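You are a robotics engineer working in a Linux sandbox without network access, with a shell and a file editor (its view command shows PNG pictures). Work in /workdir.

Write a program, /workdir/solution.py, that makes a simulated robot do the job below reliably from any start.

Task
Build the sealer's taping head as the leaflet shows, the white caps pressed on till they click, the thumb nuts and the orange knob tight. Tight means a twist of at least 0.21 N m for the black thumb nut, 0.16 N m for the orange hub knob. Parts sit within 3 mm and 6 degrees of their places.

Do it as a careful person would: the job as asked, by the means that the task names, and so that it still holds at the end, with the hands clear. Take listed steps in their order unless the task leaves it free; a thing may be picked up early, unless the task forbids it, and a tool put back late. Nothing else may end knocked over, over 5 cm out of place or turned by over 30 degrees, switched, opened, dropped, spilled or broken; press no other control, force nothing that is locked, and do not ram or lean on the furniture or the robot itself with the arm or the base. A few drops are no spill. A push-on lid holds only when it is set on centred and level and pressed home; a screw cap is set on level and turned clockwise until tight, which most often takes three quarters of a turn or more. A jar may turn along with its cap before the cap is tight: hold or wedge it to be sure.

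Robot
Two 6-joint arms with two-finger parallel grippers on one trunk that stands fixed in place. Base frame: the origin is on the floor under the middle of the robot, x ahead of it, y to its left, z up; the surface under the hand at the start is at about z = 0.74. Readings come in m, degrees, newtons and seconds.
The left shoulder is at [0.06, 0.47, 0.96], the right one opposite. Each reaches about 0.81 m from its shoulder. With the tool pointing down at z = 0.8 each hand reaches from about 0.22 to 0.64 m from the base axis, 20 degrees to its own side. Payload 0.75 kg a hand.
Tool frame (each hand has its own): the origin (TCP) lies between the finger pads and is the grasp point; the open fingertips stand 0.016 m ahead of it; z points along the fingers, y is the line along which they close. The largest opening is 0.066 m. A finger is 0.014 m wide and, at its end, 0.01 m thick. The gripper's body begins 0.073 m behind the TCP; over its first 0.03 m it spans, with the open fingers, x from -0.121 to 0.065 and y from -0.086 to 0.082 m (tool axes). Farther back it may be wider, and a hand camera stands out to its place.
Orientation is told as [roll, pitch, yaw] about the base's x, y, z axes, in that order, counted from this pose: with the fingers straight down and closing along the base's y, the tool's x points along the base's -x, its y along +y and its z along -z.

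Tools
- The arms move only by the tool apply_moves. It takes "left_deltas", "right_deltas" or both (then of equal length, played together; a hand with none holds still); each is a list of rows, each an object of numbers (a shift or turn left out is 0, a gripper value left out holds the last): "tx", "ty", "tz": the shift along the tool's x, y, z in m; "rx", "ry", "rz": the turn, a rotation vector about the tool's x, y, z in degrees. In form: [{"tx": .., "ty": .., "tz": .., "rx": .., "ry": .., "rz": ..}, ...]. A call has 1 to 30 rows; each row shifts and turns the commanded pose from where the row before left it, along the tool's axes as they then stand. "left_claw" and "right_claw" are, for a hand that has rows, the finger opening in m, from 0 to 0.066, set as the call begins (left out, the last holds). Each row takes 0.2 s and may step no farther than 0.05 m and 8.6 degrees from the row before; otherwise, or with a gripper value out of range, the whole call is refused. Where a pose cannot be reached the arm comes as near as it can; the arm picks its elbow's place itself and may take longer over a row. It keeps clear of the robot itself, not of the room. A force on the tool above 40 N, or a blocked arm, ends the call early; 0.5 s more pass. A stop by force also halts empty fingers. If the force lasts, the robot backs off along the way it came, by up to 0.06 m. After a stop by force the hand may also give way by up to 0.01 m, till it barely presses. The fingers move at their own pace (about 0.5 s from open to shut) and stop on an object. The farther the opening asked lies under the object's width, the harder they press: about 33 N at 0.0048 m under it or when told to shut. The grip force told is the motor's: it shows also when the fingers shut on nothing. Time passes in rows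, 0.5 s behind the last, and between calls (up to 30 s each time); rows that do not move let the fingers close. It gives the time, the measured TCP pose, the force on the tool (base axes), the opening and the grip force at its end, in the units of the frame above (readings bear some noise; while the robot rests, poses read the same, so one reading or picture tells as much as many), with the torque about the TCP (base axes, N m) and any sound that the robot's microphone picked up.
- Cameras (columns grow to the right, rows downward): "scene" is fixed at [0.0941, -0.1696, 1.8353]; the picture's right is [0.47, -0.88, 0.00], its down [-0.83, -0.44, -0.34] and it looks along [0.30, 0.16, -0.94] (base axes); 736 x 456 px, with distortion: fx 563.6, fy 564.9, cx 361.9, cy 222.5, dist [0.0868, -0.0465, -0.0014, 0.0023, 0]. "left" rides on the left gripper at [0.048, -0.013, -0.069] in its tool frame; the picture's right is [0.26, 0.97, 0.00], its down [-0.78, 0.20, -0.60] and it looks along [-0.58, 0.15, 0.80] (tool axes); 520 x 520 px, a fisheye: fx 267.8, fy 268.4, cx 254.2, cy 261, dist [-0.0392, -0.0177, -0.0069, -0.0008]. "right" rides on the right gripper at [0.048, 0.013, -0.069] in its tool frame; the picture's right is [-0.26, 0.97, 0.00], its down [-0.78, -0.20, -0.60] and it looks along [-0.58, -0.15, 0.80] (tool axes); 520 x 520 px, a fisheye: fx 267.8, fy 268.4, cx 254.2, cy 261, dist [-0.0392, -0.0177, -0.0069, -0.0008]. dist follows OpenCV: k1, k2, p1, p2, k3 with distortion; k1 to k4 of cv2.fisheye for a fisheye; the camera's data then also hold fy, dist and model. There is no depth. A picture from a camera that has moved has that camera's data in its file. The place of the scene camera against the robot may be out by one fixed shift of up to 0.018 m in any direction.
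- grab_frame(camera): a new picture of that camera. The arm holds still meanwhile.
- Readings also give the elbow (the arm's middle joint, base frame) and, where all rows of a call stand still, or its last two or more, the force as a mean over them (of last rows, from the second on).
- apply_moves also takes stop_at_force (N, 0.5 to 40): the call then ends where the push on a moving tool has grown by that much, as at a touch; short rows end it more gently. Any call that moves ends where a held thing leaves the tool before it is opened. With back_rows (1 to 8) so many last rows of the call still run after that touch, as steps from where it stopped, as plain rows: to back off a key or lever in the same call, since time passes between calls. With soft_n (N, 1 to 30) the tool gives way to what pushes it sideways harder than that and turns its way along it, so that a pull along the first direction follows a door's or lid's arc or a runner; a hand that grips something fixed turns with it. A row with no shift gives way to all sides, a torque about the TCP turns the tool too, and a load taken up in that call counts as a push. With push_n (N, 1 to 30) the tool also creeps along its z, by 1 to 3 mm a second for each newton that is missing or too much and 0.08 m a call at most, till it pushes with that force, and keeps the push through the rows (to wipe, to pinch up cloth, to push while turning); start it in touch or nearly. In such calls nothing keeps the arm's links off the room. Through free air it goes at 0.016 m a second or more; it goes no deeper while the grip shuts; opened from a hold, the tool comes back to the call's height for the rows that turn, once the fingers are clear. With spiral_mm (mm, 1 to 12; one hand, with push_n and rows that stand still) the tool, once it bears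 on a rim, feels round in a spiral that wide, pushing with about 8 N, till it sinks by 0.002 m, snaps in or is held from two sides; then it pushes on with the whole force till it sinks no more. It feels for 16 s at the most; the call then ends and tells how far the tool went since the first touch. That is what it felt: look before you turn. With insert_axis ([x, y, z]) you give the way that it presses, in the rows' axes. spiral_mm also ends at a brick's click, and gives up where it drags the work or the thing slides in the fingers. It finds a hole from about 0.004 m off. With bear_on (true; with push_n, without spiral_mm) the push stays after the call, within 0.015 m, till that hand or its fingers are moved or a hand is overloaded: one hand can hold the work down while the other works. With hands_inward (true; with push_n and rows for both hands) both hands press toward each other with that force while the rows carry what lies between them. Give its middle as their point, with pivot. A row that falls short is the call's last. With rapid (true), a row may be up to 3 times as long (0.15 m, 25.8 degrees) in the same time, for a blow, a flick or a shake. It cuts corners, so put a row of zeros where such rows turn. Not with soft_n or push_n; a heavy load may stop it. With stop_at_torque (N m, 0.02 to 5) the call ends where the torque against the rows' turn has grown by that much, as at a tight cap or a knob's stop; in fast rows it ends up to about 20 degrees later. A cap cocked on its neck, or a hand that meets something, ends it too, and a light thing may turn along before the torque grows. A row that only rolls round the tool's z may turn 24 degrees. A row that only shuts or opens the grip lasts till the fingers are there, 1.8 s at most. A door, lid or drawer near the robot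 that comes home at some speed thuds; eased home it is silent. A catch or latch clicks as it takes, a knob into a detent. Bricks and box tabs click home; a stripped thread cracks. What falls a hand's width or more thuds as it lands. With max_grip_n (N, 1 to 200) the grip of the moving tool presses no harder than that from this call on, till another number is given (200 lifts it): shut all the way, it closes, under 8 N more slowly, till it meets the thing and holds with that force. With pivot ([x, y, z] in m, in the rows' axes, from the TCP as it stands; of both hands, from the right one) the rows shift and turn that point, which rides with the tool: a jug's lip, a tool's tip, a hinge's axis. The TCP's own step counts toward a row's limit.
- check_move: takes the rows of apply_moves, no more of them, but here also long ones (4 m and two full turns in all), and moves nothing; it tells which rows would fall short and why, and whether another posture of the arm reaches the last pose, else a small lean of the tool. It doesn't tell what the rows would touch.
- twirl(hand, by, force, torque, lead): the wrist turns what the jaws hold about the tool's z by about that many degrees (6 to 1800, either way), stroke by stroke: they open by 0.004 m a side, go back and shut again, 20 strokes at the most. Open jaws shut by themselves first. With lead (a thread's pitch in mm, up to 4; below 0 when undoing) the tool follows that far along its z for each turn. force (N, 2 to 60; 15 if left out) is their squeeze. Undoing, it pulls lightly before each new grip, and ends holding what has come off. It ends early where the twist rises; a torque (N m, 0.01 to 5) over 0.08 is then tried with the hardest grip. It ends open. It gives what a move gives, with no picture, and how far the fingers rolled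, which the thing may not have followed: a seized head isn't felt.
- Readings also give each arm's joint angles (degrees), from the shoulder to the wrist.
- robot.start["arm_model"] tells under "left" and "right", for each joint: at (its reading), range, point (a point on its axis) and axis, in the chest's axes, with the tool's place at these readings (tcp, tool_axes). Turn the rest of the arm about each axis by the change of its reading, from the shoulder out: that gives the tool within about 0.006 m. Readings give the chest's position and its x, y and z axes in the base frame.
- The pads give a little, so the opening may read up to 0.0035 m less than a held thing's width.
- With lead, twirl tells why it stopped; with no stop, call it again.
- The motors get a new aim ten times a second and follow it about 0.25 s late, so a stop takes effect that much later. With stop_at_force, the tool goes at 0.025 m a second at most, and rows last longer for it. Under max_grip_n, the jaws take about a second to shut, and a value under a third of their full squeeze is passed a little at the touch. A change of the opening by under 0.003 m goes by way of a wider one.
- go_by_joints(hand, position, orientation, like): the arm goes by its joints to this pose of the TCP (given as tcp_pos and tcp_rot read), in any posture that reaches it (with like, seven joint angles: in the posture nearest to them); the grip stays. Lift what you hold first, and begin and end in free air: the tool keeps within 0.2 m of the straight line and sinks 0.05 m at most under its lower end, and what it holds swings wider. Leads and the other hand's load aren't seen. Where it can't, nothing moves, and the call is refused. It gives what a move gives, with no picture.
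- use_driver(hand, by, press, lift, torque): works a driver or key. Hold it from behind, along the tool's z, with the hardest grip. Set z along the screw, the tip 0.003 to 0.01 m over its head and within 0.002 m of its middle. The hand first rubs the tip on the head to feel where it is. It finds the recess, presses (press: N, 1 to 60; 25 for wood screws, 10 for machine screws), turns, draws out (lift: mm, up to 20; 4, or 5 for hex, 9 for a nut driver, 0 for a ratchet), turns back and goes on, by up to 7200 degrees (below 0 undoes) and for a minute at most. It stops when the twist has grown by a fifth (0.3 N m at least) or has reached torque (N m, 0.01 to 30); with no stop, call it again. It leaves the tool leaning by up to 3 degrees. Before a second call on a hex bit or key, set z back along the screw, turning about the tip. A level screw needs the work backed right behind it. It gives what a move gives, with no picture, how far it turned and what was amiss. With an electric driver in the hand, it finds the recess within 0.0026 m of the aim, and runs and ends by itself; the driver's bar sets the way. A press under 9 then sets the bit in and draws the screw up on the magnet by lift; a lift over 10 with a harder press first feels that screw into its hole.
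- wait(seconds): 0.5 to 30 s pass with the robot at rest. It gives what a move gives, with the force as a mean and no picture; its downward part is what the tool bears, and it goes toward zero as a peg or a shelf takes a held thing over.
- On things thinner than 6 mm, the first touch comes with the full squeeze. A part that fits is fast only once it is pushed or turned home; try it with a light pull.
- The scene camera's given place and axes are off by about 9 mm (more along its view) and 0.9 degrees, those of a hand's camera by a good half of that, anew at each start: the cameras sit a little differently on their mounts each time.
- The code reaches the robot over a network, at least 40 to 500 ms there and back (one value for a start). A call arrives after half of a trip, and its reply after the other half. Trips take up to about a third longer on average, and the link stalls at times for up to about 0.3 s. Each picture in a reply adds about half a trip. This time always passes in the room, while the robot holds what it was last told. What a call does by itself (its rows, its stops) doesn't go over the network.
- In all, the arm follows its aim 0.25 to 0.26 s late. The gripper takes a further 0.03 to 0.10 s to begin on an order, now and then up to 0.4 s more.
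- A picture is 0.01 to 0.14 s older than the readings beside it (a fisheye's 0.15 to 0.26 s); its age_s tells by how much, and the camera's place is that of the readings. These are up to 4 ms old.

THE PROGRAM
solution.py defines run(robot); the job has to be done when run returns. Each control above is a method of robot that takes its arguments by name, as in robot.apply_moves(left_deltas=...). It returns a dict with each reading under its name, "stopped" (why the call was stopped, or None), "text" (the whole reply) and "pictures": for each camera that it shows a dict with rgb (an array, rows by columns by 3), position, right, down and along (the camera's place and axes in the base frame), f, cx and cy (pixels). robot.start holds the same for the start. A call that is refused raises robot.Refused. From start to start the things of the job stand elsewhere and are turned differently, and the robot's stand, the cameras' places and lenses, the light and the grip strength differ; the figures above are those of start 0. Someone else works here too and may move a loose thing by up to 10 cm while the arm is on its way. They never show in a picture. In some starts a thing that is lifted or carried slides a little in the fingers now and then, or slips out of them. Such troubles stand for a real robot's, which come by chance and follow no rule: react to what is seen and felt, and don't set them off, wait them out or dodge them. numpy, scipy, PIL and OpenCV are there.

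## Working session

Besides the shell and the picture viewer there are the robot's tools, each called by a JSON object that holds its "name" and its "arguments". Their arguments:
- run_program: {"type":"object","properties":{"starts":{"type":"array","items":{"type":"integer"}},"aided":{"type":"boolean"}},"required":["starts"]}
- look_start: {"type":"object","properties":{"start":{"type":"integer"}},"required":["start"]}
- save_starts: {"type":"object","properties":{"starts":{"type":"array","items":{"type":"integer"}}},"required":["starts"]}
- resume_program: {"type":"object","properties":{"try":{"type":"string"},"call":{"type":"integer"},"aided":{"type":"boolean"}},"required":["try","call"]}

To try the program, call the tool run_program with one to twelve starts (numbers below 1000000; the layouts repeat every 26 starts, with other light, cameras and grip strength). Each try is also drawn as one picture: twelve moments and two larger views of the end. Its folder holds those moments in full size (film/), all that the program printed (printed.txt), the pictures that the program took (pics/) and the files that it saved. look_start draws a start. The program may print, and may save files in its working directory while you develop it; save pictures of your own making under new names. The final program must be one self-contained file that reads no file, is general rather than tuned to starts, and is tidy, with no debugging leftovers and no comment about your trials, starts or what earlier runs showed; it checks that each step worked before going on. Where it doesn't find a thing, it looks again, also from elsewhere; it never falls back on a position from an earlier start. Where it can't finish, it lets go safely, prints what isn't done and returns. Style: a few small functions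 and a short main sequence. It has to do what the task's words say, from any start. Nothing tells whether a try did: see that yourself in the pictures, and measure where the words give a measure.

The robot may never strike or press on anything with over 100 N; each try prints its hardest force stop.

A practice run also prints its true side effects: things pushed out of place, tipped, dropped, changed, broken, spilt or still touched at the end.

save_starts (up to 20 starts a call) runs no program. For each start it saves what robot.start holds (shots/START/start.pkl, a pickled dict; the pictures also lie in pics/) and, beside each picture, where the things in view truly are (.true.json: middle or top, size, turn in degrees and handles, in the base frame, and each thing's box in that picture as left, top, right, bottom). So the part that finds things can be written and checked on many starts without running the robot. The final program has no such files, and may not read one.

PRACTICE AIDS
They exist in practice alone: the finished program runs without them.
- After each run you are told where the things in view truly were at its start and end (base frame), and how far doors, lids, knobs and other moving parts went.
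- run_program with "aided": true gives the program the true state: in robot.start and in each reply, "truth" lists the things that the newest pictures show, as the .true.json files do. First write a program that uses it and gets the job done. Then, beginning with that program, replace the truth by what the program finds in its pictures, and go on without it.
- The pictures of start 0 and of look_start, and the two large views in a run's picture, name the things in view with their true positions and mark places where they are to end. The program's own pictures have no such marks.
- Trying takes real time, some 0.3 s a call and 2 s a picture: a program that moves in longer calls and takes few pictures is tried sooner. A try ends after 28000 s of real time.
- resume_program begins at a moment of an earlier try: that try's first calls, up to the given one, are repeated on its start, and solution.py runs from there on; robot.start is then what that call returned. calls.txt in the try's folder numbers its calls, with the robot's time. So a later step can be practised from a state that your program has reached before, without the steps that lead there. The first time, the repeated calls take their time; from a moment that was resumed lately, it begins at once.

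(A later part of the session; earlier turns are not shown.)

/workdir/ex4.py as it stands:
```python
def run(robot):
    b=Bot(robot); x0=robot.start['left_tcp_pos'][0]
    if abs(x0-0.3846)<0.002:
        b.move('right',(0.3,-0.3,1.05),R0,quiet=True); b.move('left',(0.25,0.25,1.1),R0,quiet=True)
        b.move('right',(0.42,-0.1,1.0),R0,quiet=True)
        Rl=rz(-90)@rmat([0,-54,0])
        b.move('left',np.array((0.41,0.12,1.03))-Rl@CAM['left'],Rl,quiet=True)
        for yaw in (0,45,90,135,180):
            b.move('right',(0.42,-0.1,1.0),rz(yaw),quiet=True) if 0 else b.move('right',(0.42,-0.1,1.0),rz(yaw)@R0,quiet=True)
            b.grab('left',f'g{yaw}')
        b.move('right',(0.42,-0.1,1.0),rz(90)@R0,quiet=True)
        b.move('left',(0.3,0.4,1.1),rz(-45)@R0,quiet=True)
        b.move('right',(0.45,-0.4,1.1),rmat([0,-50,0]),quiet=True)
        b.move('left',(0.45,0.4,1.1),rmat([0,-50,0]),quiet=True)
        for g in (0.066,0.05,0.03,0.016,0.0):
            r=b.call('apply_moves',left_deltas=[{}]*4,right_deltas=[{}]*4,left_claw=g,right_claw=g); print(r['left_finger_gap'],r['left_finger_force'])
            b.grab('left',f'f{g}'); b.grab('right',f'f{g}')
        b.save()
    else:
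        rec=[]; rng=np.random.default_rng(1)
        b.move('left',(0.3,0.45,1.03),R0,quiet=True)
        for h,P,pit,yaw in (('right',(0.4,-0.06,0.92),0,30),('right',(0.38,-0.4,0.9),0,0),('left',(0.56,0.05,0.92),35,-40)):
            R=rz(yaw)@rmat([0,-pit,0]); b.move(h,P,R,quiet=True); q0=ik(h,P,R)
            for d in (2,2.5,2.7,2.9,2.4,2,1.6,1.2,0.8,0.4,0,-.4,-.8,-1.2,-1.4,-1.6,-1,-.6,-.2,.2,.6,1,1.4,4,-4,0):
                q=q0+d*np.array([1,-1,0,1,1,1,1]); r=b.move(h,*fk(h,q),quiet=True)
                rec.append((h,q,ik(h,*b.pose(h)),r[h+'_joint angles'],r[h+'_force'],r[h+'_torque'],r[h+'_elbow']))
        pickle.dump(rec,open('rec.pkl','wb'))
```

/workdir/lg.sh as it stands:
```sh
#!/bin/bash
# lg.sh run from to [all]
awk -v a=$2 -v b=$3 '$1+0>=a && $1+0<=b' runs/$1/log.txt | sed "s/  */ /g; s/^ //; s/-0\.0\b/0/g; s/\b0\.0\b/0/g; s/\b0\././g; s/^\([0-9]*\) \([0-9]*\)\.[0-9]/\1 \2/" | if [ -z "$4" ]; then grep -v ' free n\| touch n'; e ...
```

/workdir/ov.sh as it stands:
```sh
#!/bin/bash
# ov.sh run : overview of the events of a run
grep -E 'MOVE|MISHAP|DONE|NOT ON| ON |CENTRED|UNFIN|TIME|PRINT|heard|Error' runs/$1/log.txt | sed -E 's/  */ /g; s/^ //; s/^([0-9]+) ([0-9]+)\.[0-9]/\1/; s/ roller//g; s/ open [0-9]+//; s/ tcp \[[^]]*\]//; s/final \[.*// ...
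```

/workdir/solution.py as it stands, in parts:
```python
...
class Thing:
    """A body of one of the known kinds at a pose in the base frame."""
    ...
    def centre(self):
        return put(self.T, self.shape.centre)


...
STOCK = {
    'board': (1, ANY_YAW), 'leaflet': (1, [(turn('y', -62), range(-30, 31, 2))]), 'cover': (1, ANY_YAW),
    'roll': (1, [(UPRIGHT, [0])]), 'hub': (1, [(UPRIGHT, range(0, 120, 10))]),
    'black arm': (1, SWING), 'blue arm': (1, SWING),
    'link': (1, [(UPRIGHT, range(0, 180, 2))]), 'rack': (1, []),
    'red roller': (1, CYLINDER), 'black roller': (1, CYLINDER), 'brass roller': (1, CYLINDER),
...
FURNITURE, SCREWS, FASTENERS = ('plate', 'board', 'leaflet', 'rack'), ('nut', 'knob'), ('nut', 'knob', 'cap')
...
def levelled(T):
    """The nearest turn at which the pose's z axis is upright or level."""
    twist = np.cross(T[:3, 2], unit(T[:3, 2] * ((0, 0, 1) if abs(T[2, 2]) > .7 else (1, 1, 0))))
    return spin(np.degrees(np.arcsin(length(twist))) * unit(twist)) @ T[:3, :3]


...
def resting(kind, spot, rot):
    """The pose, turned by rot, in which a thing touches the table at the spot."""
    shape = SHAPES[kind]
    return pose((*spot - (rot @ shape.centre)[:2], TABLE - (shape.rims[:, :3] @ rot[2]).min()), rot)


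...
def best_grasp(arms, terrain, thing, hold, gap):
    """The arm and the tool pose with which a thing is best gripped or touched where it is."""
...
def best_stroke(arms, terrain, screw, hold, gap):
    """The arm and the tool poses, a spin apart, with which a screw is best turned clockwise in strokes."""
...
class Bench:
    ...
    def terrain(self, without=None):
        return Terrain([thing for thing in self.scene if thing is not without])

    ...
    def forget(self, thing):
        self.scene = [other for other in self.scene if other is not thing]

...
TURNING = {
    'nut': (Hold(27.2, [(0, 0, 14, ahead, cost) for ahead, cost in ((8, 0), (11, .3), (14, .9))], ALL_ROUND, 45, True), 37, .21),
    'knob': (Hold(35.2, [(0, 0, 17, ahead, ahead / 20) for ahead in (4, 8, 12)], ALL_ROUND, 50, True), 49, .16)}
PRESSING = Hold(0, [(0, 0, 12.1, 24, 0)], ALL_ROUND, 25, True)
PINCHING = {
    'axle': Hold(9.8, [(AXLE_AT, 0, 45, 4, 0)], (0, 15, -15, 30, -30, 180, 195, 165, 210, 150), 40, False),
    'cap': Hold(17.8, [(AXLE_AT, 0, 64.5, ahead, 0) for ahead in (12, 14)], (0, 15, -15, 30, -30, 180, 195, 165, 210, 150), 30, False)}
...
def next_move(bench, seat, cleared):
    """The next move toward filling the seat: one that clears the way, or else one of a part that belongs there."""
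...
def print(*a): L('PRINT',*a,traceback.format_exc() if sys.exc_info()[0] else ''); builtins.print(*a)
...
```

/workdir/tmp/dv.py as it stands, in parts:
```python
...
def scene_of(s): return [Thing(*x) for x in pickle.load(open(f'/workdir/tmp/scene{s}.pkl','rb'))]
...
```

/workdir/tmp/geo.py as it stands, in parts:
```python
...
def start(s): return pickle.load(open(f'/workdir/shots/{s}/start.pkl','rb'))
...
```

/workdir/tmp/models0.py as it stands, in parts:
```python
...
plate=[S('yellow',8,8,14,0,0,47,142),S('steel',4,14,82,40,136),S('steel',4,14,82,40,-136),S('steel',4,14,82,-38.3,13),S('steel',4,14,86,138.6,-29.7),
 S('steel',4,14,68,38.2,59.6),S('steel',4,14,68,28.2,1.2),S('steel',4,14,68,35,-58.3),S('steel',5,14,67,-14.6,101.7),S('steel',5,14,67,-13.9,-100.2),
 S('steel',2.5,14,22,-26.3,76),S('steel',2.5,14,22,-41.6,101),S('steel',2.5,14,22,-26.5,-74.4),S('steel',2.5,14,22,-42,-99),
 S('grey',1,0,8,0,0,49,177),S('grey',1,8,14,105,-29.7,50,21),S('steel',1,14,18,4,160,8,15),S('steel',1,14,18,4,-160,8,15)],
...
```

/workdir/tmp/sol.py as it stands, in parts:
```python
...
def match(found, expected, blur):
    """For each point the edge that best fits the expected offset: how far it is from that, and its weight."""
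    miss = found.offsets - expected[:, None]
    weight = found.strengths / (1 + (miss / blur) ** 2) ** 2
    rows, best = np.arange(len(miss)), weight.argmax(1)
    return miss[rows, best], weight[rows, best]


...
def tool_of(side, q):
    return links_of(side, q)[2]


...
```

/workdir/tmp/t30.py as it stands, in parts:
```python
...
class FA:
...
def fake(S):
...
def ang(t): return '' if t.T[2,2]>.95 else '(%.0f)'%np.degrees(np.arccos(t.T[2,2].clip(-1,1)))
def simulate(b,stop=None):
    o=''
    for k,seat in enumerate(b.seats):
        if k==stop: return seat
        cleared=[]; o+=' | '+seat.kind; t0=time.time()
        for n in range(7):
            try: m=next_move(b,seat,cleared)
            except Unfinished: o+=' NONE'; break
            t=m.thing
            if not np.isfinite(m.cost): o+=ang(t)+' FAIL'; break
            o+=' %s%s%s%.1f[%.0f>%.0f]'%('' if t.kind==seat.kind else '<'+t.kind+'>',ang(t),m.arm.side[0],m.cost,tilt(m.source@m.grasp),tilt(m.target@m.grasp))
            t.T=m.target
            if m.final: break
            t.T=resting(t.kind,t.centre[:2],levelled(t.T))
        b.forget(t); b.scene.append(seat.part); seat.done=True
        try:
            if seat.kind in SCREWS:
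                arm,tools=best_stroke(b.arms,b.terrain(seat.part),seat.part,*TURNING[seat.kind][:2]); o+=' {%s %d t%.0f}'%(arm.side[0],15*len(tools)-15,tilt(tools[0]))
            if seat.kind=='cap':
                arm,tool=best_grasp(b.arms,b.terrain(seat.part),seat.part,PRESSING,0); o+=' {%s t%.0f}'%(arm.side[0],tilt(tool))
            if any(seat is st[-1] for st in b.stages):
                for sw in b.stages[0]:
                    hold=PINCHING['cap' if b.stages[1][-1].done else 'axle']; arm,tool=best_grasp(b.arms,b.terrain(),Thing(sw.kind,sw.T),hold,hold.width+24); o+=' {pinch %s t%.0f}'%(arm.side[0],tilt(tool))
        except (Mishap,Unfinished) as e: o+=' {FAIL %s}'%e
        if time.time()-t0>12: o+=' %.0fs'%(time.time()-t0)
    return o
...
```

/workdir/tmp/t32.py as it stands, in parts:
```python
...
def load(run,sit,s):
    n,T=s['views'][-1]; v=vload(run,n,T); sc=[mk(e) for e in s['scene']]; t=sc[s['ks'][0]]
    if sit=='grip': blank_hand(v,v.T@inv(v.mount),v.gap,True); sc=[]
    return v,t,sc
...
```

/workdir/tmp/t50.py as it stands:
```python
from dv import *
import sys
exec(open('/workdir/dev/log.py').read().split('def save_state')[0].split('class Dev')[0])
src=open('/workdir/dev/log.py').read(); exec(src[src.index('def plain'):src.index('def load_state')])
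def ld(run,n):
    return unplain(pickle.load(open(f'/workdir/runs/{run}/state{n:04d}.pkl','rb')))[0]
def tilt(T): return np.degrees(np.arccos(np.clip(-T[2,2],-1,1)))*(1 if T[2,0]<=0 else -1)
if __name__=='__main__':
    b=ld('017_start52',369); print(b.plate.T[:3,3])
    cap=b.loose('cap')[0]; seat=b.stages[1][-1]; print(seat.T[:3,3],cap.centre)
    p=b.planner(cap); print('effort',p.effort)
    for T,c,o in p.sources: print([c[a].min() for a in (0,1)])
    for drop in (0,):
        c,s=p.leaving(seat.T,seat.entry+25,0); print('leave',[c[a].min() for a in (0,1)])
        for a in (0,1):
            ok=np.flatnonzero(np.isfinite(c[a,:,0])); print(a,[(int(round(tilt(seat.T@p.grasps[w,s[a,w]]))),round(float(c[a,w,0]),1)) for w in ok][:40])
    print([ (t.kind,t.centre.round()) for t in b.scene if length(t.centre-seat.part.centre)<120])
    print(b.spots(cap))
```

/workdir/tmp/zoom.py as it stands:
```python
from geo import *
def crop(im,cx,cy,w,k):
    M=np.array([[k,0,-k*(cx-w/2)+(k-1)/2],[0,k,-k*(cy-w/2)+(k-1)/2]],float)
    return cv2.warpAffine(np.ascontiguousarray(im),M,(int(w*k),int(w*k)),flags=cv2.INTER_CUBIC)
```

```bash
cd /workdir/tmp; cp solution_017.py ../solution.py; cat > t52.py <<'E'
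from t50 import *
import t30,glob,os
SRC={0:'017_start52',1:'012_start1',2:'016_start2',3:'017_start55',4:'012_start4',5:'017_start57',6:'017_start58',7:'017_start59',8:'018_start8',9:'012_start9',10:'018_start10',11:'012_start11',12:'017_start64',13:'016_start13',14:'016_start14',15:'018_start15',16:'016_start16',17:'017_start69',22:'017_start74',23:'018_start23',24:'017_start76',25:'018_start25'}
if __name__=='__main__':
  out={}
  for s in range(26):
    if s in SRC:
        b=ld(SRC[s],63); out[s]=([(t.kind,t.T,t.level) for t in b.scene],b.on_table)
    else: b=t30.fake(scene_of(s)); out[s]=([(t.kind,t.T,False) for t in b.scene],b.on_table)
    from collections import Counter
    c=Counter(t.kind for t in b.scene); print(s,b.plate.T[:2,3].round(),[k for k,(n,_) in STOCK.items() if c[k]!=n],end='; ')
  pickle.dump(out,open('layouts.pkl','wb'))
E
python3 t52.py
cat > ps.py <<'E'
"""ps.py layouts... : offline planner simulation"""
from dv import *
from t30 import FA,tilt,ang
import t30
LAY=pickle.load(open('/workdir/tmp/layouts.pkl','rb'))
def bench_of(s):
    S=[]
    for k,T,l in LAY[s][0]: S.append(Thing(k,T)); S[-1].level=l
    b=t30.fake(S); b.on_table=LAY[s][1]; return b
def simulate(b,stop=None,quiet=3.0):
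    o=''; moves=0
    for k,seat in enumerate(b.seats):
        if k==stop: return seat
        cleared=[]; p=' | '+seat.kind; t0=time.time(); worst=0
        for n in range(9):
            try: m=next_move(b,seat,cleared)
            except Unfinished: p+=' NONE'; worst=99; break
            t=m.thing
            if not np.isfinite(m.cost): p+=ang(t)+' FAIL'; worst=99; break
            p+=' %s%s%s%.1f[%.0f>%.0f]'%('' if t.kind==seat.kind else '<'+t.kind+'>',ang(t),m.arm.side[0],m.cost,tilt(m.source@m.grasp),tilt(m.target@m.grasp)); worst=max(worst,m.cost,9*(n>0)); moves+=1
            t.T=m.target
            if m.final is True: break
            t.T=resting(t.kind,t.centre[:2],levelled(t.T))
        else: p+=' LOOP'
        b.forget(t); b.scene.append(seat.part); seat.done=True
        try:
            if seat.kind in SCREWS:
                arm,tools=best_stroke(b.arms,b.terrain(seat.part),seat.part,*TURNING[seat.kind][:2]); p+=' {%s %d t%.0f}'%(arm.side[0],15*len(tools)-15,tilt(tools[0])); worst=max(worst,9*(len(tools)<5))
            if seat.kind=='cap':
                arm,tool=best_grasp(b.arms,b.terrain(seat.part),seat.part,PRESSING,0)
            if any(seat is st[-1] for st in b.stages):
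                for sw in b.stages[0]:
                    hold=PINCHING['cap' if b.stages[1][-1].done else 'axle']; arm,tool=best_grasp(b.arms,b.terrain(),Thing(sw.kind,sw.T),hold,hold.width+24)
        except (Mishap,Unfinished) as e: p+=' {FAIL %s}'%e; worst=99
        if time.time()-t0>15: p+=' %.0fs'%(time.time()-t0)
        if worst>quiet: o+=p
    return '%d moves'%moves+o
if __name__=='__main__':
  for s in map(int,sys.argv[1:]):
    b=bench_of(s); t0=time.time(); o=simulate(b)
    print(s,b.plate.T[:2,3].round(),'%.0fs'%(time.time()-t0),o.replace(' roller',''),flush=True)
E
export OMP_NUM_THREADS=1 OPENBLAS_NUM_THREADS=1; (python3 ps.py $(seq 0 2 25) > psA.txt 2>&1 & python3 ps.py $(seq 1 2 25) > psB.txt 2>&1; wait); sort -n psA.txt psB.txt | cut -c1-520
```

```text
0 [428.  50.] []; 1 [431.  50.] []; 2 [380. 101.] []; 3 [479. -99.] []; 4 [430.  50.] []; 5 [431. -50.] []; 6 [480.   0.] []; 7 [433.  50.] []; 8 [432. -50.] []; 9 [429. -50.] []; 10 [480.   1.] []; 11 [ 380. -101.] []; 12 [429. -51.] []; 13 [430. -50.] []; 14 [380.  -0.] []; 15 [ 480. -200.] []; 16 [380.  -0.] []; 17 [430. -50.] []; 18 [431. -50.] []; 19 [429. -49.] []; 20 [381.  -1.] []; 21 [429. -51.] []; 22 [431.  50.] []; 23 [430.  49.] []; 24 [430. -50.] []; 25 [ 479. -101.] []; 
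Still running in the background as job /tmp/bash_jobs.1000/73c734d9759f (pid 16218).
```

```bash
cd /workdir; cat tmp/psA.txt tmp/psB.txt | sort -n | cut -c1-520; W=100 ./ov.sh 017_start69 | cut -c1-500 | tail -14
```

```text
0 [428.  50.] 106s 28 moves | blue arm l2.9[0>0] l0.9[-20>-20] | cap <hub>r1.3[35>35] <roll>l0.0[-0>0] <nut>r0.2[5>5] <hub>r1.1[30>30] <nut>r0.1[0>0] <tube>r0.0[5>5] <tube>l0.0[0>0] <roll>l0.0[0>0] <tube>r0.1[-0>0] LOOP 61s | tube NONE | nut (90)r5.5[40>-50] {l 195 t0} | knob r3.2[31>40] {l 90 t45}
1 [431.  50.] 26s 22 moves | tube r2.1[5>5] l0.0[0>0] | nut r3.0[15>15] l0.7[15>15] {l 195 t0} | knob r3.9[45>45] {l 75 t40}
2 [380. 101.] 26s 24 moves | black arm <blue arm>l2.6[-10>-10] l0.0[0>0] | blue arm <cap>r0.7[-0>0] l0.1[-0>0] | white r3.1[45>45] | cover <nut>(29)l3.1[-14>25] l0.0[0>0] | knob r4.7[-10>5] l0.7[15>15] {l 135 t25}
3 [479. -99.] 132s 37 moves | blue arm <red>r0.2[10>10] l4.1[0>0] r2.1[-35>-35] | link <cover>l4.7[42>45] <red>l0.0[0>0] <roll>l2.0[35>35] <roll>l0.8[-20>-20] <red>l0.0[0>0] <hub>r4.0[45>45] <hub>l3.3[45>45] <nut>r0.5[10>10] <nut>r0.5[-10>-10] LOOP 56s | cover <roll>l0.0[0>0] <roll>l0.0[0>0] <knob>r0.5[-5>-5] <knob>l0.0[0>0] <hub>l0.2[-5>-5] <hub>l0.2[-5>-5] <nut>r0.7[0>0] <nut>r0.7[0>0] <nut>r1.1[15>15] LOOP 58s | nut NONE {r 195 t0} | nut NONE {r 195 t0} | hub l10.2[40>40] r5.0[55>55] | roll r4.6[40>40]
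4 [430.  50.] 21s 21 moves | black arm <blue arm>l1.1[0>0] l0.0[0>0] | knob r4.0[50>50] {l 90 t45}
5 [431. -50.] 49s 22 moves | blue arm l4.1[-45>-45] | red <cap>l0.8[-0>0] r0.0[0>0] | cap (180)r10.3[-35>45] (90)l3.8[-30>60] 15s | roll l8.2[50>50]
6 [480.   0.] 92s 25 moves | blue arm l6.0[-15>-15] l3.6[-40>-40] | white r4.1[45>45] | tube r2.0[-0>0] l0.0[-5>-5] | tube r6.2[55>55] | nut r4.0[20>20] l1.1[-20>-20] {l 195 t5} 31s | nut (180)r14.3[-25>48] (90)r4.7[0>0] (90)r2.6[40>-50] {l 135 t15} 25s | roll l6.9[50>50]
7 [433.  50.] 46s 23 moves | blue arm <red>l0.0[0>0] l1.0[-20>-20] | tube r2.1[-5>-5] l0.0[0>0] | tube l4.4[45>45] | nut r3.1[15>15] l0.7[15>15] {l 195 t0} | knob (35)r4.3[10>45] {l 75 t40}
8 [432. -50.] 35s 22 moves | blue arm l4.0[0>0] r2.0[-40>-40] | tube (90)r5.7[30>-60] | roll l8.2[30>30] r5.1[45>45]
9 [429. -50.] 27s 22 moves | blue arm l5.1[0>0] r3.1[45>45] | hub <roll>l1.5[30>30] r0.5[20>20] | roll l6.2[50>50] | knob (43)r5.7[2>45] {r 105 t30}
10 [480.   1.] 37s 26 moves | blue arm l9.1[40>40] l3.6[-40>-40] | red <cap>r3.4[30>30] r0.4[15>15] | tube r2.0[-0>0] l0.0[5>5] | nut r4.5[20>20] l1.2[20>20] {l 195 t5} | nut <hub>r0.9[20>20] r4.6[40>40] {l 135 t15} | roll <knob>r0.5[5>5] <knob>r0.5[5>5] FAIL | knob r3.5[40>40] {r 60 t50}
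11 [ 380. -101.] 19s 23 moves | blue arm l2.8[0>0] r0.8[-25>-25] | black <cap>r2.2[10>10] r0.1[-5>-5] | hub <roll>l2.4[35>35] r0.0[-5>-5] | roll r3.2[35>35] | knob r3.1[-9>10] {r 195 t5}
12 [429. -51.] 17s 21 moves | blue arm l4.8[0>0] r2.8[-45>-45] | roll l6.8[50>50]
13 [430. -50.] 14s 21 moves | white (90)r3.8[45>-45] | roll l8.2[30>30] r4.9[45>45] | knob (22)r3.5[17>35] {r 105 t30}
14 [380.  -0.] 34s 24 moves | black <brass>r0.0[-0>0] <cap>r1.5[0>0] r0.0[0>0] | tube (90)r6.7[-25>65] r0.0[0>0] | hub <roll>l0.3[15>15] r0.4[20>20]
15 [ 480. -200.] 172s 38 moves | link <nut>r0.5[5>5] <roll>r2.1[35>35] <tube>r0.4[15>15] <cap>r1.3[0>0] <tube>r0.3[0>0] <hub>r1.6[25>25] <hub>l0.6[15>15] <tube>r0.3[-0>0] <tube>r0.3[0>0] LOOP 65s | brass r4.5[50>50] | tube NONE | cover <roll>l0.0[0>0] <roll>l0.0[0>0] <hub>l0.3[0>0] <hub>l0.3[0>0] <nut>r0.2[0>0] <nut>r0.1[0>0] <nut>l0.2[-5>-5] <nut>l0.2[-5>-5] <knob>r0.8[0>0] LOOP 76s | nut <roll>l0.0[0>0] <roll>l0.0[0>0] <hub>l0.3[0>0] <hub>l0.3[0>0](50) FAIL {r 195 t0} 19s | hub l3.6[15>15] r1.3[30>30] | knob NONE
16 [380.  -0.] 21s 21 moves | blue arm l3.3[20>20] | black <cap>l1.5[-0>0] r0.0[-5>-5] | tube (90)r5.4[40>-50]
17 [430. -50.] 40s 25 moves | blue arm <brass>r0.2[0>0] l4.0[0>0] r2.0[-40>-40] 16s | white (90)r6.3[35>-55] | white (90)r6.7[10>10] (90)r3.9[45>-45] | hub <roll>l1.6[35>35] r0.5[20>20] | roll l7.1[0>0] r5.1[45>45]
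18 [431. -50.] 20s 22 moves | blue arm l4.2[-40>-40] | white (90)r5.5[25>-65] | hub <roll>l1.7[35>35] r0.5[20>20] | roll l7.1[0>0] r5.1[45>45]
19 [429. -49.] 43s 22 moves | blue arm <white>r0.2[-0>0] l3.9[0>0] r1.9[-35>-35] 16s | brass (90)r3.6[-35>55] | tube (90)r4.0[-15>75] | tube (90)r6.9[25>-65] | roll l7.1[50>50]
20 [381.  -1.] 84s 24 moves | blue arm <brass>r0.2[0>0] r0.0[0>0] | cap <brass>r0.0[-5>-5] (90)r12.9[-0>-0] (90)r3.8[-30>60] 50s | white (90)r6.8[25>-65] | hub <roll>l0.2[10>10] r0.5[20>20]
22 [431.  50.] 31s 22 moves | black arm <nut>l0.2[0>0] l0.0[0>0] | brass (90)r5.9[-25>65] | tube r2.5[20>20] l0.0[-5>-5]
24 [430. -50.] 17s 22 moves | blue arm l4.0[0>0] r2.0[-40>-40] | hub <roll>l1.7[35>35] r0.5[20>20] | roll l7.4[50>50] | knob (38)r3.6[-19>20] {r 105 t30}
613 MOVE white(512 -158 752 t90L s0.62) r c5 45>-45  | 655 NOT ON white
655 MOVE hub(599 -143 772 t0L s0.37) r c2 40>40 via [346 172 740]
671 MOVE roll(579 8 764 t0L s0.49) l c1 35>35 via [590 84 740] | 684 MISHAP stopped in row 7 (left hand): the force on the tool passed its limit at 40 N (the reading | 686 MISHAP stopped in row 8 (left hand): the arm was blocked; the commanded pose is now the measured
694 MOVE tube(387 -210 781 t0L s0.48) r c0 0>0 via [308 -54 740]
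714 MOVE nut(625 -231 748 t0L s0.63) r c0 15>15 via [314 70 740]
730 MOVE tube(308 -54 770 t0L s0.55) r c0 -0>0 via [308 -54 740]
747 MOVE nut(328 -227 749 t0L s0.51) r c0 0>0 via [314 -210 740]
763 MOVE nut(313 -210 748 t0L s0.34) r c0 0>0 via [314 -210 740]
780 MOVE nut(315 71 748 t0L s0.47) l c0 0>0 via [314 70 740]
795 MOVE knob(476 -381 760 t0L s0.49) r c1 0>0 via [320 -160 740]
812 MOVE knob(321 -159 750 t0L s0.41) r c2 -15>-15 via [320 -160 740]
828 MOVE hub(346 172 773 t0L s0.35) l c0 0>0 via [346 194 740]
846 MOVE tube(386 -383 779 t0L s0.42) r c0 0>0 via [308 28 740]
866 MOVE tube(308 29 770 t0L s0.56) l c0 -0>0 via [308 28 740] | 887 PRINT Not finished: the white could not be fitted: stopped in row 8 (left hand): the arm was blo
```

```bash
cd /workdir; cat tmp/psA.txt tmp/psB.txt | sort -n | tail -n +22| grep -E '^(21|23|25)' | cut -c1-600; W=170 ./lg.sh 017_start69 680 688 all; echo; W=100 ./ov.sh 017_start76 | cut -c1-700 | tail -8
```

```text
21 [429. -51.] 28s 21 moves | blue arm <tube>r0.1[0>0] l4.4[45>45] | white (90)r3.2[50>-40] | roll l7.0[50>50]
23 [430.  49.] 32s 23 moves | blue arm <knob>r3.0[-5>-5] l1.0[-20>-20] | brass l3.6[40>40] | white r3.7[40>40] | tube r2.1[5>5] l0.0[0>0] | tube r3.1[-40>-40] | nut r3.8[0>0] l1.7[25>25] {l 195 t0} | nut r3.3[20>20] {l 195 t0} | knob r3.7[40>40] {l 90 t45}
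680 1767 l touch n3 to [592.2 52.2 793.3] miss [.2 -.4 .8][0 -.2 -.2] F[3.6 -2.3 3.1] T[.16 .19 .12]
681 1769 l touch n3 to [591.8 52.3 779.5] miss [-1.0 .8 -2.1][.2 .4 .1] F[-9.9 9.7 3.9] T[.16 .20 .09]
682 1771 call left_claw=0 max_grip_n=200 gap 22.1 grip 33.0 F[-8.2 7.8 5.5] T[-.05 .21 -.01] 
682 1771 PUT_DOWN
683 1773 call gap 21.9 grip 32.7 F[8.0 -7.4 -.8] T[.13 .12 .05] stopped in row 7 (left hand): the force on the tool passed its limit at 40 N
683 1773 . ['stops so far: 1, the hardest at 40 N']
684 1774 MISHAP stopped in row 7 (left hand): the force on the tool passed its limit at 40 N (the readings are from after the stop); the commanded pose is now the measure
684 1774 RECOVER
684 1774 SET_ASIDE
684 1774 PUT_DOWN
685 1777 call gap 21.9 grip 33.1 F[.9 -.2 -.6] T[.24 .17 .08] stopped in row 8 (left hand): the arm was blocked
685 1777 . ['stops so far: 2, the hardest at 40 N']
686 1778 MISHAP stopped in row 8 (left hand): the arm was blocked; the commanded pose is now the measured one < follow < travel < go < put_down < set_aside
686 1778 RECOVER
686 1778 SET_ASIDE
686 1778 PUT_DOWN
688 1787 l free n27 to [360.0 332.0 765.0] miss [-1.2 -1.3 -1.5][-.3 .5 -.4] F[1.2 -.4 2.4] T[.28 .09 .09]

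682 MOVE nut(589 -265 750 t10 s0.53) r c2 25>35  | 712 ON nut | 810 DONE nut
810 MOVE nut(496 -414 758 t0L s0.67) r c0 0>0  | 848 ON nut | 943 DONE nut
943 MOVE nut(687 -393 748 t0L s0.60) r c0 15>15  | 987 ON nut | 1066 DONE nut
1066 MOVE roll(580 4 764 t0L s0.47) l c2 35>35 via [588 76 740]
1086 MOVE hub(607 -172 773 t0L s0.41) r c0 20>20  | 1114 DONE hub
1114 MOVE roll(588 74 764 t0L s0.26) l c6 -25>-25 via [360 186 740]
1135 MOVE roll(360 187 764 t0L s0.35) r c3 40>40  | 1147 MISHAP stopped in row 8 (right hand): the force on the tool passed its limit at 40 N (the readi | 1149 MISHAP stopped in row 5 (right hand): the force on the tool passed its limit at 40 N (the readi | 1151 MISHAP stopped in row 7 (right hand): the force on the tool passed its limit at 40 N (the readi | 1153 MISHAP stopped in row 7 (right hand): the force on the tool passed its limit at 40 N (the readi
1159 MOVE roll(361 188 764 t0L s0.16) r c5 40>40  | 1173 MISHAP stopped in row 7 (right hand): the force on the tool passed its limit at 40 N (the readi | 1175 MISHAP stopped in row 7 (right hand): the force on the tool passed its limit at 40 N (the readi | 1177 MISHAP stopped in row 7 (right hand): the force on the tool passed its limit at 40 N (the readi | 1180 MISHAP a place is out of reach < follow < slide < descend < put_down < set_aside | 1180 MISHAP a place is out of reach < follow < travel < go < put_down < set_aside | 1180 MISHAP a place is out of reach < follow < travel < go < put_down < set_aside | 1180 MISHAP a place is out of reach < follow < travel < go < put_down < set_aside |
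```

```bash
cd /workdir/tmp; cat > t53.py <<'E'
from dv import *
def moves(run):
    f=open(f'/workdir/runs/{run}/moves.pkl','rb'); o=[]
    while True:
        try: o.append(pickle.load(f))
        except EOFError: return o
if __name__=='__main__':
  np.set_printoptions(precision=1)
  M=moves('017_start69')
  for m in M:
    if m['n'] in(681,688):
        print(m['n'],m['q0'],m['q'],m['aim'])
        if m['n']==688:
            for a in m['sent'][:14]: print('  ',a,tool_of('left',a)[:3,3])
E
python3 t53.py; grep -n "^68[2-6] " ../runs/017_start69/calls.txt; python3 - <<'E'
import pickle
d=pickle.load(open('/workdir/shots/0/start.pkl','rb')); print(d['arm_model']['left'])
E
```

```text
681 [-42.2  59.4  50.8  23.   39.4 -42.4] [-42.2  61.   50.6  23.2  38.8 -43.1] [-42.4  60.5  50.1  23.5  38.4 -43.4]
688 [-42.3  58.2  47.1  17.   55.3 -34.1] [ -44.    13.7  140.1   56.5   41.1 -138.6] [ -44.2   13.9  140.    56.7   41.2 -139.2]
   [-42.3  54.8  46.7  17.   55.2 -34.2] [575.9  65.4 847. ]
   [-42.3  53.5  45.9  16.6  57.2 -33.1] [575.1  65.7 864.3]
   [-42.3  52.2  45.3  16.2  59.1 -32.4] [573.9  66.7 880.8]
   [-42.3  50.5  45.3  15.9  60.6 -31.8] [571.7  68.7 897.1]
   [-42.3  48.9  45.3  15.6  62.2 -31.3] [569.   71.  913.3]
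   [-42.3  47.1  46.   15.4  63.7 -30.8] [564.8  74.8 926.8]
   [-42.3  47.1  46.   15.4  63.7 -30.8] [564.8  74.8 926.8]
   [-42.6  46.3  47.6  17.6  65.  -37. ] [560.9  84.  925.8]
   [-42.7  42.7  54.6  19.9  63.6 -43.6] [551.1  99.7 923.9]
   [-42.8  39.2  61.4  22.2  62.5 -50.1] [539.4 117.1 921.4]
   [-43.   34.9  69.7  25.   61.3 -58.1] [523.2 139.8 918.3]
   [-43.1  30.6  78.   27.7  60.1 -66.1] [505.3 163.6 915.1]
   [-43.2  27.2  84.5  29.8  59.1 -72.4] [489.8 183.2 912.5]
   [-43.3  23.8  90.9  31.9  58.2 -78.7] [473.3 203.4 909.9]
682:682 1771.1 s apply_moves
683:683 1773.2 s apply_moves
684:684 1774.2 s go_by_joints
685:685 1777.1 s apply_moves
686:686 1778.1 s go_by_joints
{'at': [40.49, 7.08, 0.0, 80.32, 0.03, 93.29, 40.39], 'range': [[-175.0, 175.0], [-104.0, 70.0], [0.0, 0.0], [2.0, 178.0], [-175.0, 175.0], [-105.0, 126.0], [-175.0, 175.0]], 'point': [[0.06, 0.47, -0.0481], [0.06, 0.47, 0.0], [0.06, 0.47, 0.0], [0.1331, 0.4076, 0.2904], [0.285, 0.2779, 0.2994], [0.361, 0.213, 0.304], [0.36, 0.2138, 0.1992]], 'axis': [[0.0, 0.0, -1.0], [0.6493, 0.7605, 0.0], [0.0, 0.0, 0.0], [0.6493, 0.7605, 0.0], [-0.7598, 0.6486, -0.0453], [0.6493, 0.7605, -0.0006], [0.0096, -0.0075, 0.9999]], 'slides': [False, False, False, False, False, False, False], 'tcp': [0.3591, 0.2145, 0.1042], 'tool_axes': [[-1.0, 0.0008, 0.0088], [0.0009, 1.0, 0.0075], [-0.0088, 0.0075, -0.9999]]}
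```

```bash
cd /workdir/tmp; cat > t54.py <<'E'
from t53 import *
import glob,re,os
np.set_printoptions(precision=0)
rows=[]
for d in sorted(glob.glob('/workdir/runs/01[5-7]_*')):
    run=os.path.basename(d)
    if not os.path.exists(d+'/moves.pkl'): continue
    M=moves(run); stops={}
    for l in open(d+'/log.txt'):
        m=re.match(r' *(\d+).*call .*stopped in row (\d+) \((\w+) hand\): (.{12})',l)
        if m: stops[int(m[1])]=(m[2],m[3],m[4])
    for k,m in enumerate(M):
        if m['held'] and m['free'] and len(m['sent'])>9 and m['q0'][2]<62:
            z=tool_of(m['side'],m['sent'])[:,2,3]; 
            rows.append((m['q0'][1],m['q0'][2],m['sent'][:,2].min(),m['held'],'ok',run[4:],m['n'],m['q0'][4]))
    for n,s in stops.items():
        if 'torque' in s[2]: continue
        p=[m for m in M if m['n']<n and m['side']==s[1]][-1]
        if p['n']>=n-3: rows.append((p['q'][1],p['q'][2],0,p['held'],'STOP '+s[0]+s[2],run[4:],n,p['q'][4]))
for r in sorted(rows,key=lambda r:-r[0]):
    if r[0]>54 or 'STOP' in r[4]: print('%.0f %.0f %.0f %s %s %s:%d q5 %.0f'%r,end=' | ')
E
python3 t54.py | sed 's/start//g; s/ roller//g'
```

```text
69 35 0 None STOP 7the force on 76:1172 q5 37 | 69 35 33 tube ok 59:706 q5 35 | 69 43 43 white ok 69:625 q5 86 | 68 41 33 roll ok 57:1000 q5 72 | 68 36 33 brass ok 74:528 q5 83 | 68 40 0 None STOP 5the force on 13:110 q5 30 | 68 41 40 tube ok 58:728 q5 16 | 67 37 36 roll ok 76:1080 q5 43 | 67 40 0 None STOP 8the force on 76:1146 q5 39 | 67 33 31 roll ok 76:1178 q5 58 | 66 48 0 None STOP 5the force on 55:339 q5 21 | 66 45 44 blue arm ok 64:127 q5 31 | 65 43 41 nut ok 58:1180 q5 49 | 65 44 42 white ok 58:624 q5 27 | 65 37 34 roll ok 13:121 q5 55 | 64 42 40 blue arm ok 55:149 q5 49 | 64 47 42 red ok 22:233 q5 30 | 63 40 34 cover ok 64:675 q5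 95 | 63 45 43 blue arm ok 69:140 q5 39 | 63 39 37 roll ok 76:1154 q5 58 | 63 48 44 red ok 74:241 q5 29 | 63 45 43 nut ok 76:952 q5 57 | 63 53 34 roll ok 64:1115 q5 29 | 63 44 42 nut ok 74:736 q5 63 | 62 48 45 nut ok 59:1023 q5 44 | 62 50 43 blue arm ok 17:138 q5 32 | 62 48 43 tube ok 74:658 q5 32 | 62 49 45 tube ok 64:633 q5 33 | 62 48 0 None STOP 8the arm was  55:212 q5 47 | 62 46 42 nut ok 59:778 q5 66 | 61 52 46 blue arm ok 76:123 q5 32 | 61 51 0 None STOP 7the force on 69:683 q5 39 | 61 53 50 cap ok 52:331 q5 35 | 61 50 48 hub ok 55:289 q5 25 | 61 50 47 nut ok 57:771 q5 48 | 60 53 0 blue arm STOP 2the force on 5:120 q5 22 | 60 46 44 roll ok 55:215 q5 54 | 60 46 39 tube ok 2:80 q5 48 | 60 50 44 knob ok 57:1028 q5 49 | 60 52 47 nut ok 57:872 q5 43 | 60 45 0 link STOP 2it sank and  5:168 q5 66 | 60 50 45 tube ok 13:363 q5 40 | 60 49 42 roll ok 76:1129 q5 51 | 60 49 45 roll ok 5:604 q5 49 | 60 47 40 tube ok 2:80 q5 48 | 60 46 44 hub ok 52:380 q5 43 | 60 34 34 nut ok 16:199 q5 53 | 60 38 0 nut STOP 2the force on 76:705 q5 54 | 60 45 0 link STOP 2it sank and  58:200 q5 69 | 59 48 44 tube ok 64:609 q5 57 | 59 39 36 cap ok 22:329 q5 65 | 59 53 48 black ok 59:370 q5 42 | 59 46 0 link STOP 2it sank and  69:193 q5 65 | 59 46 42 white ok 59:549 q5 69 | 58 47 36 hub ok 2:532 q5 51 | 58 47 44 red ok 76:201 q5 64 | 58 53 47 white ok 69:567 q5 75 | 58 47 45 roll ok 69:688 q5 55 | 58 49 44 link ok 58:190 q5 66 | 58 52 48 roll ok 14:75 q5 59 | 58 53 48 brass ok 76:527 q5 49 | 58 52 48 roll ok 14:74 q5 59 | 58 53 46 red ok 64:230 q5 59 | 58 55 50 brass ok 57:484 q5 41 | 57 55 0 blue arm STOP 2it sank and  58:139 q5 26 | 57 48 0 link STOP 2it sank and  17:175 q5 65 | 57 56 44 nut ok 69:724 q5 50 | 57 51 48 blue arm ok 58:100 q5 62 | 57 54 44 roll ok 13:137 q5 57 | 57 58 37 hub ok 55:268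 q5 62 | 57 53 48 hub ok 52:428 q5 39 | 56 52 0 None STOP 17the held thi 6:103 q5 62 | 56 53 46 tube ok 74:586 q5 52 | 56 41 0 None STOP 7the force on 58:1370 q5 78 | 56 57 53 brass ok 64:529 q5 47 | 56 57 36 hub ok 58:1413 q5 33 | 56 45 43 cover ok 55:358 q5 72 | 55 58 55 nut ok 52:607 q5 62 | 55 54 45 hub ok 13:86 q5 46 | 55 51 0 nut STOP 2it sank and  16:210 q5 35 | 55 50 50 white ok 69:629 q5 91 | 54 62 42 nut ok 76:694 q5 61 | 54 46 0 None STOP 30the held thi 58:1029 q5 82 | 54 46 0 None STOP 30the held thi 58:1097 q5 82 | 54 46 0 None STOP 30the held thi 58:1007 q5 82 | 54 52 0 blue arm STOP 2it sank and  58:135 q5 32 | 54 46 0 None STOP 30the held thi 58:1085 q5 82 | 53 46 0 None STOP 30the held thi 58:1039 q5 82 | 53 46 0 None STOP 29the held thi 58:1107 q5 82 | 53 46 0 None STOP 30the held thi 58:1054 q5 82 | 53 64 0 None STOP 11the force on 22:405 q5 54 | 53 64 0 None STOP 11the force on 22:486 q5 54 | 53 64 0 None STOP 11the force on 22:466 q5 54 | 53 64 0 None STOP 12the force on 22:385 q5 54 | 53 67 0 None STOP 6the force on 22:445 q5 51 | 53 67 0 None STOP 6the force on 22:424 q5 52 | 53 67 0 None STOP 6the force on 22:347 q5 52 | 53 67 0 None STOP 8the force on 22:366 q5 51 | 52 46 0 tube STOP 2it sank and  2:147 q5 59 | 52 49 0 None STOP 26the held thi 74:949 q5 80 | 52 69 0 blue arm STOP 2it sank and  74:151 q5 35 | 52 49 0 nut STOP 2it sank and  59:906 q5 80 | 51 50 0 None STOP 21the held thi 64:810 q5 79 | 51 50 0 None STOP 28the held thi 64:801 q5 79 | 50 53 0 nut STOP 2it sank and  58:1231 q5 62 | 50 54 0 None STOP 24the held thi 13:554 q5 75 | 50 54 0 None STOP 22the held thi 13:518 q5 75 | 49 54 0 None STOP 22the held thi 13:545 q5 75 | 49 57 0 blue arm STOP 2it sank and  22:139 q5 52 | 48 59 0 blue arm STOP 2it sank and  74:131 q5 51 | 48 64 0 None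 STOP 12the arm was  17:538 q5 68 | 47 56 0 red STOP 2it sank and  5:222 q5 76 | 47 59 0 black STOP 2it sank and  74:289 q5 76 | 47 59 0 red STOP 2it sank and  17:231 q5 72 | 44 69 0 tube STOP 2it sank and  74:671 q5 42 | 43 77 0 link STOP 2it sank and  22:210 q5 53 | 43 66 0 None STOP 15the held thi 59:1114 q5 74 | 36 78 0 None STOP 23the held thi 76:926 q5 65 | 36 80 0 None STOP 30the held thi 14:511 q5 65 | 35 81 0 None STOP 14the held thi 16:310 q5 64 | 35 81 0 None STOP 23the held thi 16:292 q5 64 | 32 87 0 None STOP 5the force on 5:546 q5 60 | 31 88 0 black STOP 2it sank and  69:297 q5 60 | 30 88 0 tube STOP 2it sank and  13:373 q5 42 | 30 88 0 black STOP 2it sank and  5:302 q5 60 | 30 95 0 tube STOP 2it sank and  64:647 q5 30 | 28 94 0 None STOP 23the held thi 2:512 q5 62 | 28 110 0 None STOP 22the force on 5:445 q5 41 | 25 98 0 None STOP 27the held thi 2:344 q5 56 | 25 98 0 None STOP 22the held thi 2:430 q5 57 | 25 98 0 None STOP 28the held thi 2:401 q5 57 | 25 99 0 None STOP 24the held thi 2:465 q5 56 | 25 98 0 None STOP 28the held thi 2:441 q5 57 | 25 98 0 None STOP 23the held thi 2:392 q5 57 | 25 99 0 None STOP 24the held thi 2:332 q5 56 | 25 99 0 None STOP 21the held thi 2:353 q5 56 | 25 98 0 None STOP 20the held thi 2:421 q5 57 | 25 99 0 None STOP 25the held thi 2:488 q5 56 | 25 98 0 None STOP 23the held thi 2:383 q5 57 | 25 98 0 None STOP 21the held thi 2:374 q5 56 | 22 102 0 nut STOP 2it sank and  2:235 q5 51 | 20 115 0 blue arm STOP 2it sank and  64:148 q5 25 | 
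```

```bash
cd /workdir; cat tmp/psB.txt | grep ^25 | cut -c1-700; for r in 57 58 59 64 74 76; do echo "== $r"; grep -E "TIGHTEN|stroke n|DONE (nut|knob)|fit (nut|knob).*|NOT ON|MISHAP" runs/017_start$r/log.txt | awk '/TIGHTEN/{t=1; printf "\n%s:", $1; next} t&&/stroke/{v=$NF; if(v!="inf") v=sprintf("%.2f",v); sub(/^0/,"",v); sub(/^-0/,"-",v); printf " %s%s", ($4!=p?"("$4")":""), v; p=$4} t&&/MISHAP/{printf " MISHAP"} t&&/fit/{z=$NF} t&&/DONE|NOT ON/{printf " -> %s z%s", $NF, z; t=0; p=""}'; echo; done
```

```text
== 57

661: (n4).03 (n14).08 .00 .04 .02 .06 .06 inf (n4).04 (n14).05 -.02 .08 inf (n4).21 (n14).17 inf (n4)inf inf -> nut z827.2]
784: (n4).03 (n14).08 .03 .04 .03 .02 .03 .04 .04 .09 .05 .36 (n4)inf inf -> nut z828.3]
887: (n4).03 (n14).09 .02 -.05 .08 .04 .03 .07 .05 .05 .05 inf (n4).33 inf -> nut z828.5]
1048: (n4)-.02 (n8).10 .13 inf (n4).05 (n8).11 .11 .08 .14 .07 .11 .14 .15 .14 .15 .10 .17 .14 .10 -.04 .05 .10 .59 (n4).55 .55 -> knob z833.2]
== 58

811: (n4).04 (n14).05 .02 .02 .05 .00 .04 .05 .03 .03 .05 .29 (n4).36 .33 -> nut z826.3]
942: (n4).04 (n14).10 .12 .09 .11 .06 .10 .10 .09 .07 .10 .27 inf (n4)inf .07 .11 (n14)inf (n4).12 (n14)inf (n4).22 (n14).25 inf (n4).19 (n14).25 .05 .05 .09 inf (n4).26 (n14)inf (n4).26 (n14)inf (n4)inf MISHAP
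1120: .00 (n14).34 (n4).10 (n14)inf (n4).22 (n14).41 (n4)inf inf -> nut z827.1]
1238: MISHAP
1249: (n4).02 (n10).08 .05 .11 .09 .10 .07 .07 .08 .09 .12 .02 .08 .10 .07 .05 .23 -.06 .24 .21 .28 (n4).20 (n10).28 (n4).21 (n10).03 .26 (n4)-.03 (n10).07 .29 (n4).26 .24 .28 .30 -> nut z826.5]
1487: (n4).11 (n5).24 .22 .20 .17 .22 .14 .20 .19 .18 .25 .23 .25 .20 .24 .25 .21 .21 .24 .22 .11 .24 .21 .18 .22 .26 .19 .25 .29 .21 .26 .27 .22 .21 .19 .44 (n4).31 .40 -> knob z831.2]
== 59

791: (n4).02 (n14).11 .06 .05 .07 .02 .09 .04 .04 .05 .10 inf (n4).43 .29 -> nut z826.3]
912: (n4).06 (n14).04 .04 .06 .06 .03 inf (n4).04 (n14).04 .08 .14 .06 .04 .31 (n4).26 (n14)inf (n4)inf inf -> nut z827.2]
1036: (n4).00 (n14).05 .08 .08 .09 .02 .04 .05 .04 .06 .04 .29 (n4).02 (n14)inf (n4).31 inf -> nut z826.0]
1218: (n4)-.02 (n6).12 .21 (n4).05 (n6).26 (n4)inf .09 .00 (n6).21 (n4)-.05 (n6).16 .23 (n4).08 (n6).15 .18 (n4).00 (n6).19 (n4)-.02 (n6).20 (n4).02 (n6).21 (n4)-.02 (n6).19 (n4).02 (n6).20 (n4)-.05 (n6).16 .19 (n4)-.08 (n6).20 (n4).01 (n6).19 (n4)-.01 (n6).19 (n4).01 (n6).66 (n4).42 .39 -> knob z829.9]
== 64

719: (n4).00 (n14).05 .04 .02 .07 .07 .05 .05 .07 .08 .06 .20 .25 (n4).24 (n14)inf (n4).21 (n14)inf (n4)inf inf -> nut z827.5]
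884: (n4).00 (n14)-.02 .03 -.01 .04 .07 .07 .03 .05 -.01 .06 .25 (n4)inf inf -> nut z828.8]
987: (n4)-.02 (n14).07 .02 .06 .08 .05 .06 .05 .04 .04 .03 .12 .12 inf (n4)inf inf -> nut z828.7]
1158: (n4).02 (n8).22 (n4).08 (n8).24 (n4).08 (n8).17 .18 .21 .19 .15 .25 (n4).04 (n8).19 .16 .20 .18 .23 (n4).05 (n8).18 .10 .24 (n4).06 (n8).19 .56 (n4).31 .35 -> knob z833.3]
== 74

750: (n4).05 (n14).00 .04 .03 .03 .02 .03 .05 .03 .07 .08 inf (n4)inf inf -> nut z826.6]
861: (n4).01 (n14).03 inf (n4).08 (n14)inf (n4).09 (n14)inf (n4).08 (n14).07 .07 .03 .08 .05 .08 .17 inf (n4)inf inf -> nut z827.4]
1026: (n4).02 (n14).10 .03 inf (n4).05 (n14)inf (n4).04 (n14).04 .04 inf (n4).05 (n14).05 inf (n4).05 (n14).01 inf (n4).08 (n14)inf (n4).06 (n14).05 .01 .18 inf (n4).37 .40 -> nut z826.1]
1221: (n4)-.02 (n6).16 .14 .12 inf (n4).05 (n6).17 .15 .15 .16 .17 .17 .14 .14 .18 (n4)-.01 (n6).15 .18 (n4).02 (n6).15 .13 .18 (n4).00 (n6).20 (n4).01 (n6).15 .16 .16 .14 .18 (n4).00 (n6).60 (n4).50 inf -> knob z830.5]
== 76

712: (n4).06 (n14).05 .08 inf (n4).07 (n14).03 .07 .08 .07 .02 .04 inf (n4).10 (n14)inf (n4)inf inf -> nut z827.1]
848: (n4).04 (n14)-.02 .08 .06 -.01 .03 .01 .03 .02 .06 .05 .28 (n4).21 (n14)inf (n4)inf inf -> nut z827.0]
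987: (n4).00 (n14).10 .12 .05 .06 .07 .08 .09 .05 .08 .02 .29 (n4).25 .26 -> nut z827.0]
```

```bash
cd /workdir; W=215 ./lg.sh 017_start76 724 742 all | grep -v "free n" | sed 's/right_claw/c/; s/max_grip_n/g/; s/stopped in row/row/; s/(right hand)//' | head -24; echo ...;  W=215 ./lg.sh 017_start76 780 808 all | grep -v "free n" | sed 's/right_claw/c/; s/max_grip_n/g/; s/stopped in row/row/; s/(right hand)//'
```

```text
725 1764 stroke n4 None -> .06
726 1766 call left_claw=0 g=26 gap 26.2 grip 25.8 F[3.6 -3.7 8.0] T[.17 .32 .06] 
727 1773 l touch n13 to [467.4 82.8 842.1] miss [.8 2.1 -3.5][.3 -.4 .4] F[-9.4 9.5 -.1] T[.02 -.08 .05]
730 1783 stroke n14 .22999999999999998 -> .05
731 1784 call left_claw=0 g=26 gap 27.2 grip 25.9 F[6.3 -5.6 6.2] T[.27 .35 .05] 
732 1791 l touch n13 to [467.4 82.8 842.1] miss [-.2 .8 -1.4][.2 -.2 .3] F[-12.8 12.4 -.5] T[.01 -.18 .08]
738 1806 stroke n14 .22999999999999998 -> .08
739 1807 call left_claw=0 g=26 gap 26.6 grip 25.5 F[-8.8 6.9 2.7] T[-.14 -.26 -.04] 
740 1810 call stop_at_torque=.23 gap 26.6 grip 25.4 F[-2.1 1.1 .1] T[.03 .03 -.04] row 5 (left hand): the torque grew by the amount asked
740 1810 . ['stops so far: 1, the hardest at 40 N']
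741 1811 l touch n13 to [467.4 82.8 842.1] miss [1.3 2.2 -4.4][.3 -.2 169.9] F[1.8 -1.2 -1.7] T[.07 .19 .01]
...
781 1951 stroke n14 .22999999999999998 -> .04
782 1953 call left_claw=0 g=26 gap 26.3 grip 25.5 F[-18.0 16.3 0] T[-.17 -.46 -.01] 
783 1955 call stop_at_torque=.23 gap 26.3 grip 25.1 F[-11.9 12.9 -5.6] T[-.04 -.06 -.07] row 5 (left hand): the torque grew by the amount asked
783 1955 . ['stops so far: 1, the hardest at 40 N']
784 1957 l touch n13 to [467.4 82.8 842.1] miss [1.3 2.4 .2][.4 .1 176.3] F[5.8 -6.2 .3] T[.44 .27 .04]
786 1960 stroke n14 .22999999999999998 -> inf
787 1962 call left_claw=0 g=26 gap 27.0 grip 25.7 F[-9.6 8.3 .3] T[-.01 -.16 .00] 
788 1966 l touch n3 to [469.6 84.1 842.1] miss [-.8 .6 -1.6][0 .2 .1] F[14.1 -15.1 -2.0] T[.33 .39 .10]
790 1971 stroke n4 .22999999999999998 -> .1
791 1973 call left_claw=0 g=26 gap 26.6 grip 25.7 F[-18.3 15.8 -.5] T[-.21 -.57 -.09] 
792 1975 call stop_at_torque=.23 gap 26.6 grip 25.9 F[-5.7 5.0 -1.3] T[.02 .01 -.14] row 6 (left hand): the torque grew by the amount asked
792 1975 . ['stops so far: 1, the hardest at 40 N']
793 1976 l touch n13 to [467.4 82.8 842.1] miss [.8 1.8 0][.4 0 168.2] F[.2 .2 -3.6] T[.02 .02 .02]
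795 1980 stroke n14 .22999999999999998 -> inf
796 1982 call left_claw=0 g=26 gap 26.2 grip 25.3 F[-14.5 13.5 -.5] T[-.27 -.48 -.09] 
797 1984 call stop_at_torque=.23 gap 26.2 grip 25.8 F[-7.9 7.8 -2.1] T[.08 -.08 -.10] row 7 (left hand): the torque grew by the amount asked
797 1984 . ['stops so far: 1, the hardest at 40 N']
798 1985 l touch n3 to [469.6 84.1 842.1] miss [-1.3 .5 -.8][0 .3 15.4] F[-.2 -.8 -1.2] T[.22 .28 .06]
800 1989 stroke n4 .22999999999999998 -> inf
801 1991 call left_claw=0 g=26 gap 26.2 grip 26.3 F[-10.1 10.1 .7] T[-.12 -.34 -.09] 
802 1993 call stop_at_torque=.23 gap 26.2 grip 25.8 F[-12.5 13.1 -5.2] T[.03 -.11 -.08] row 5 (left hand): the torque grew by the amount asked
802 1993 . ['stops so far: 1, the hardest at 40 N']
803 1994 l touch n3 to [469.6 84.1 842.1] miss [-.6 1.3 -.7][0 .2 27.1] F[6.8 -7.5 -.6] T[.51 .36 .06]
806 1999 stroke n4 .22999999999999998 -> inf
806 1999 EXAMINE
```

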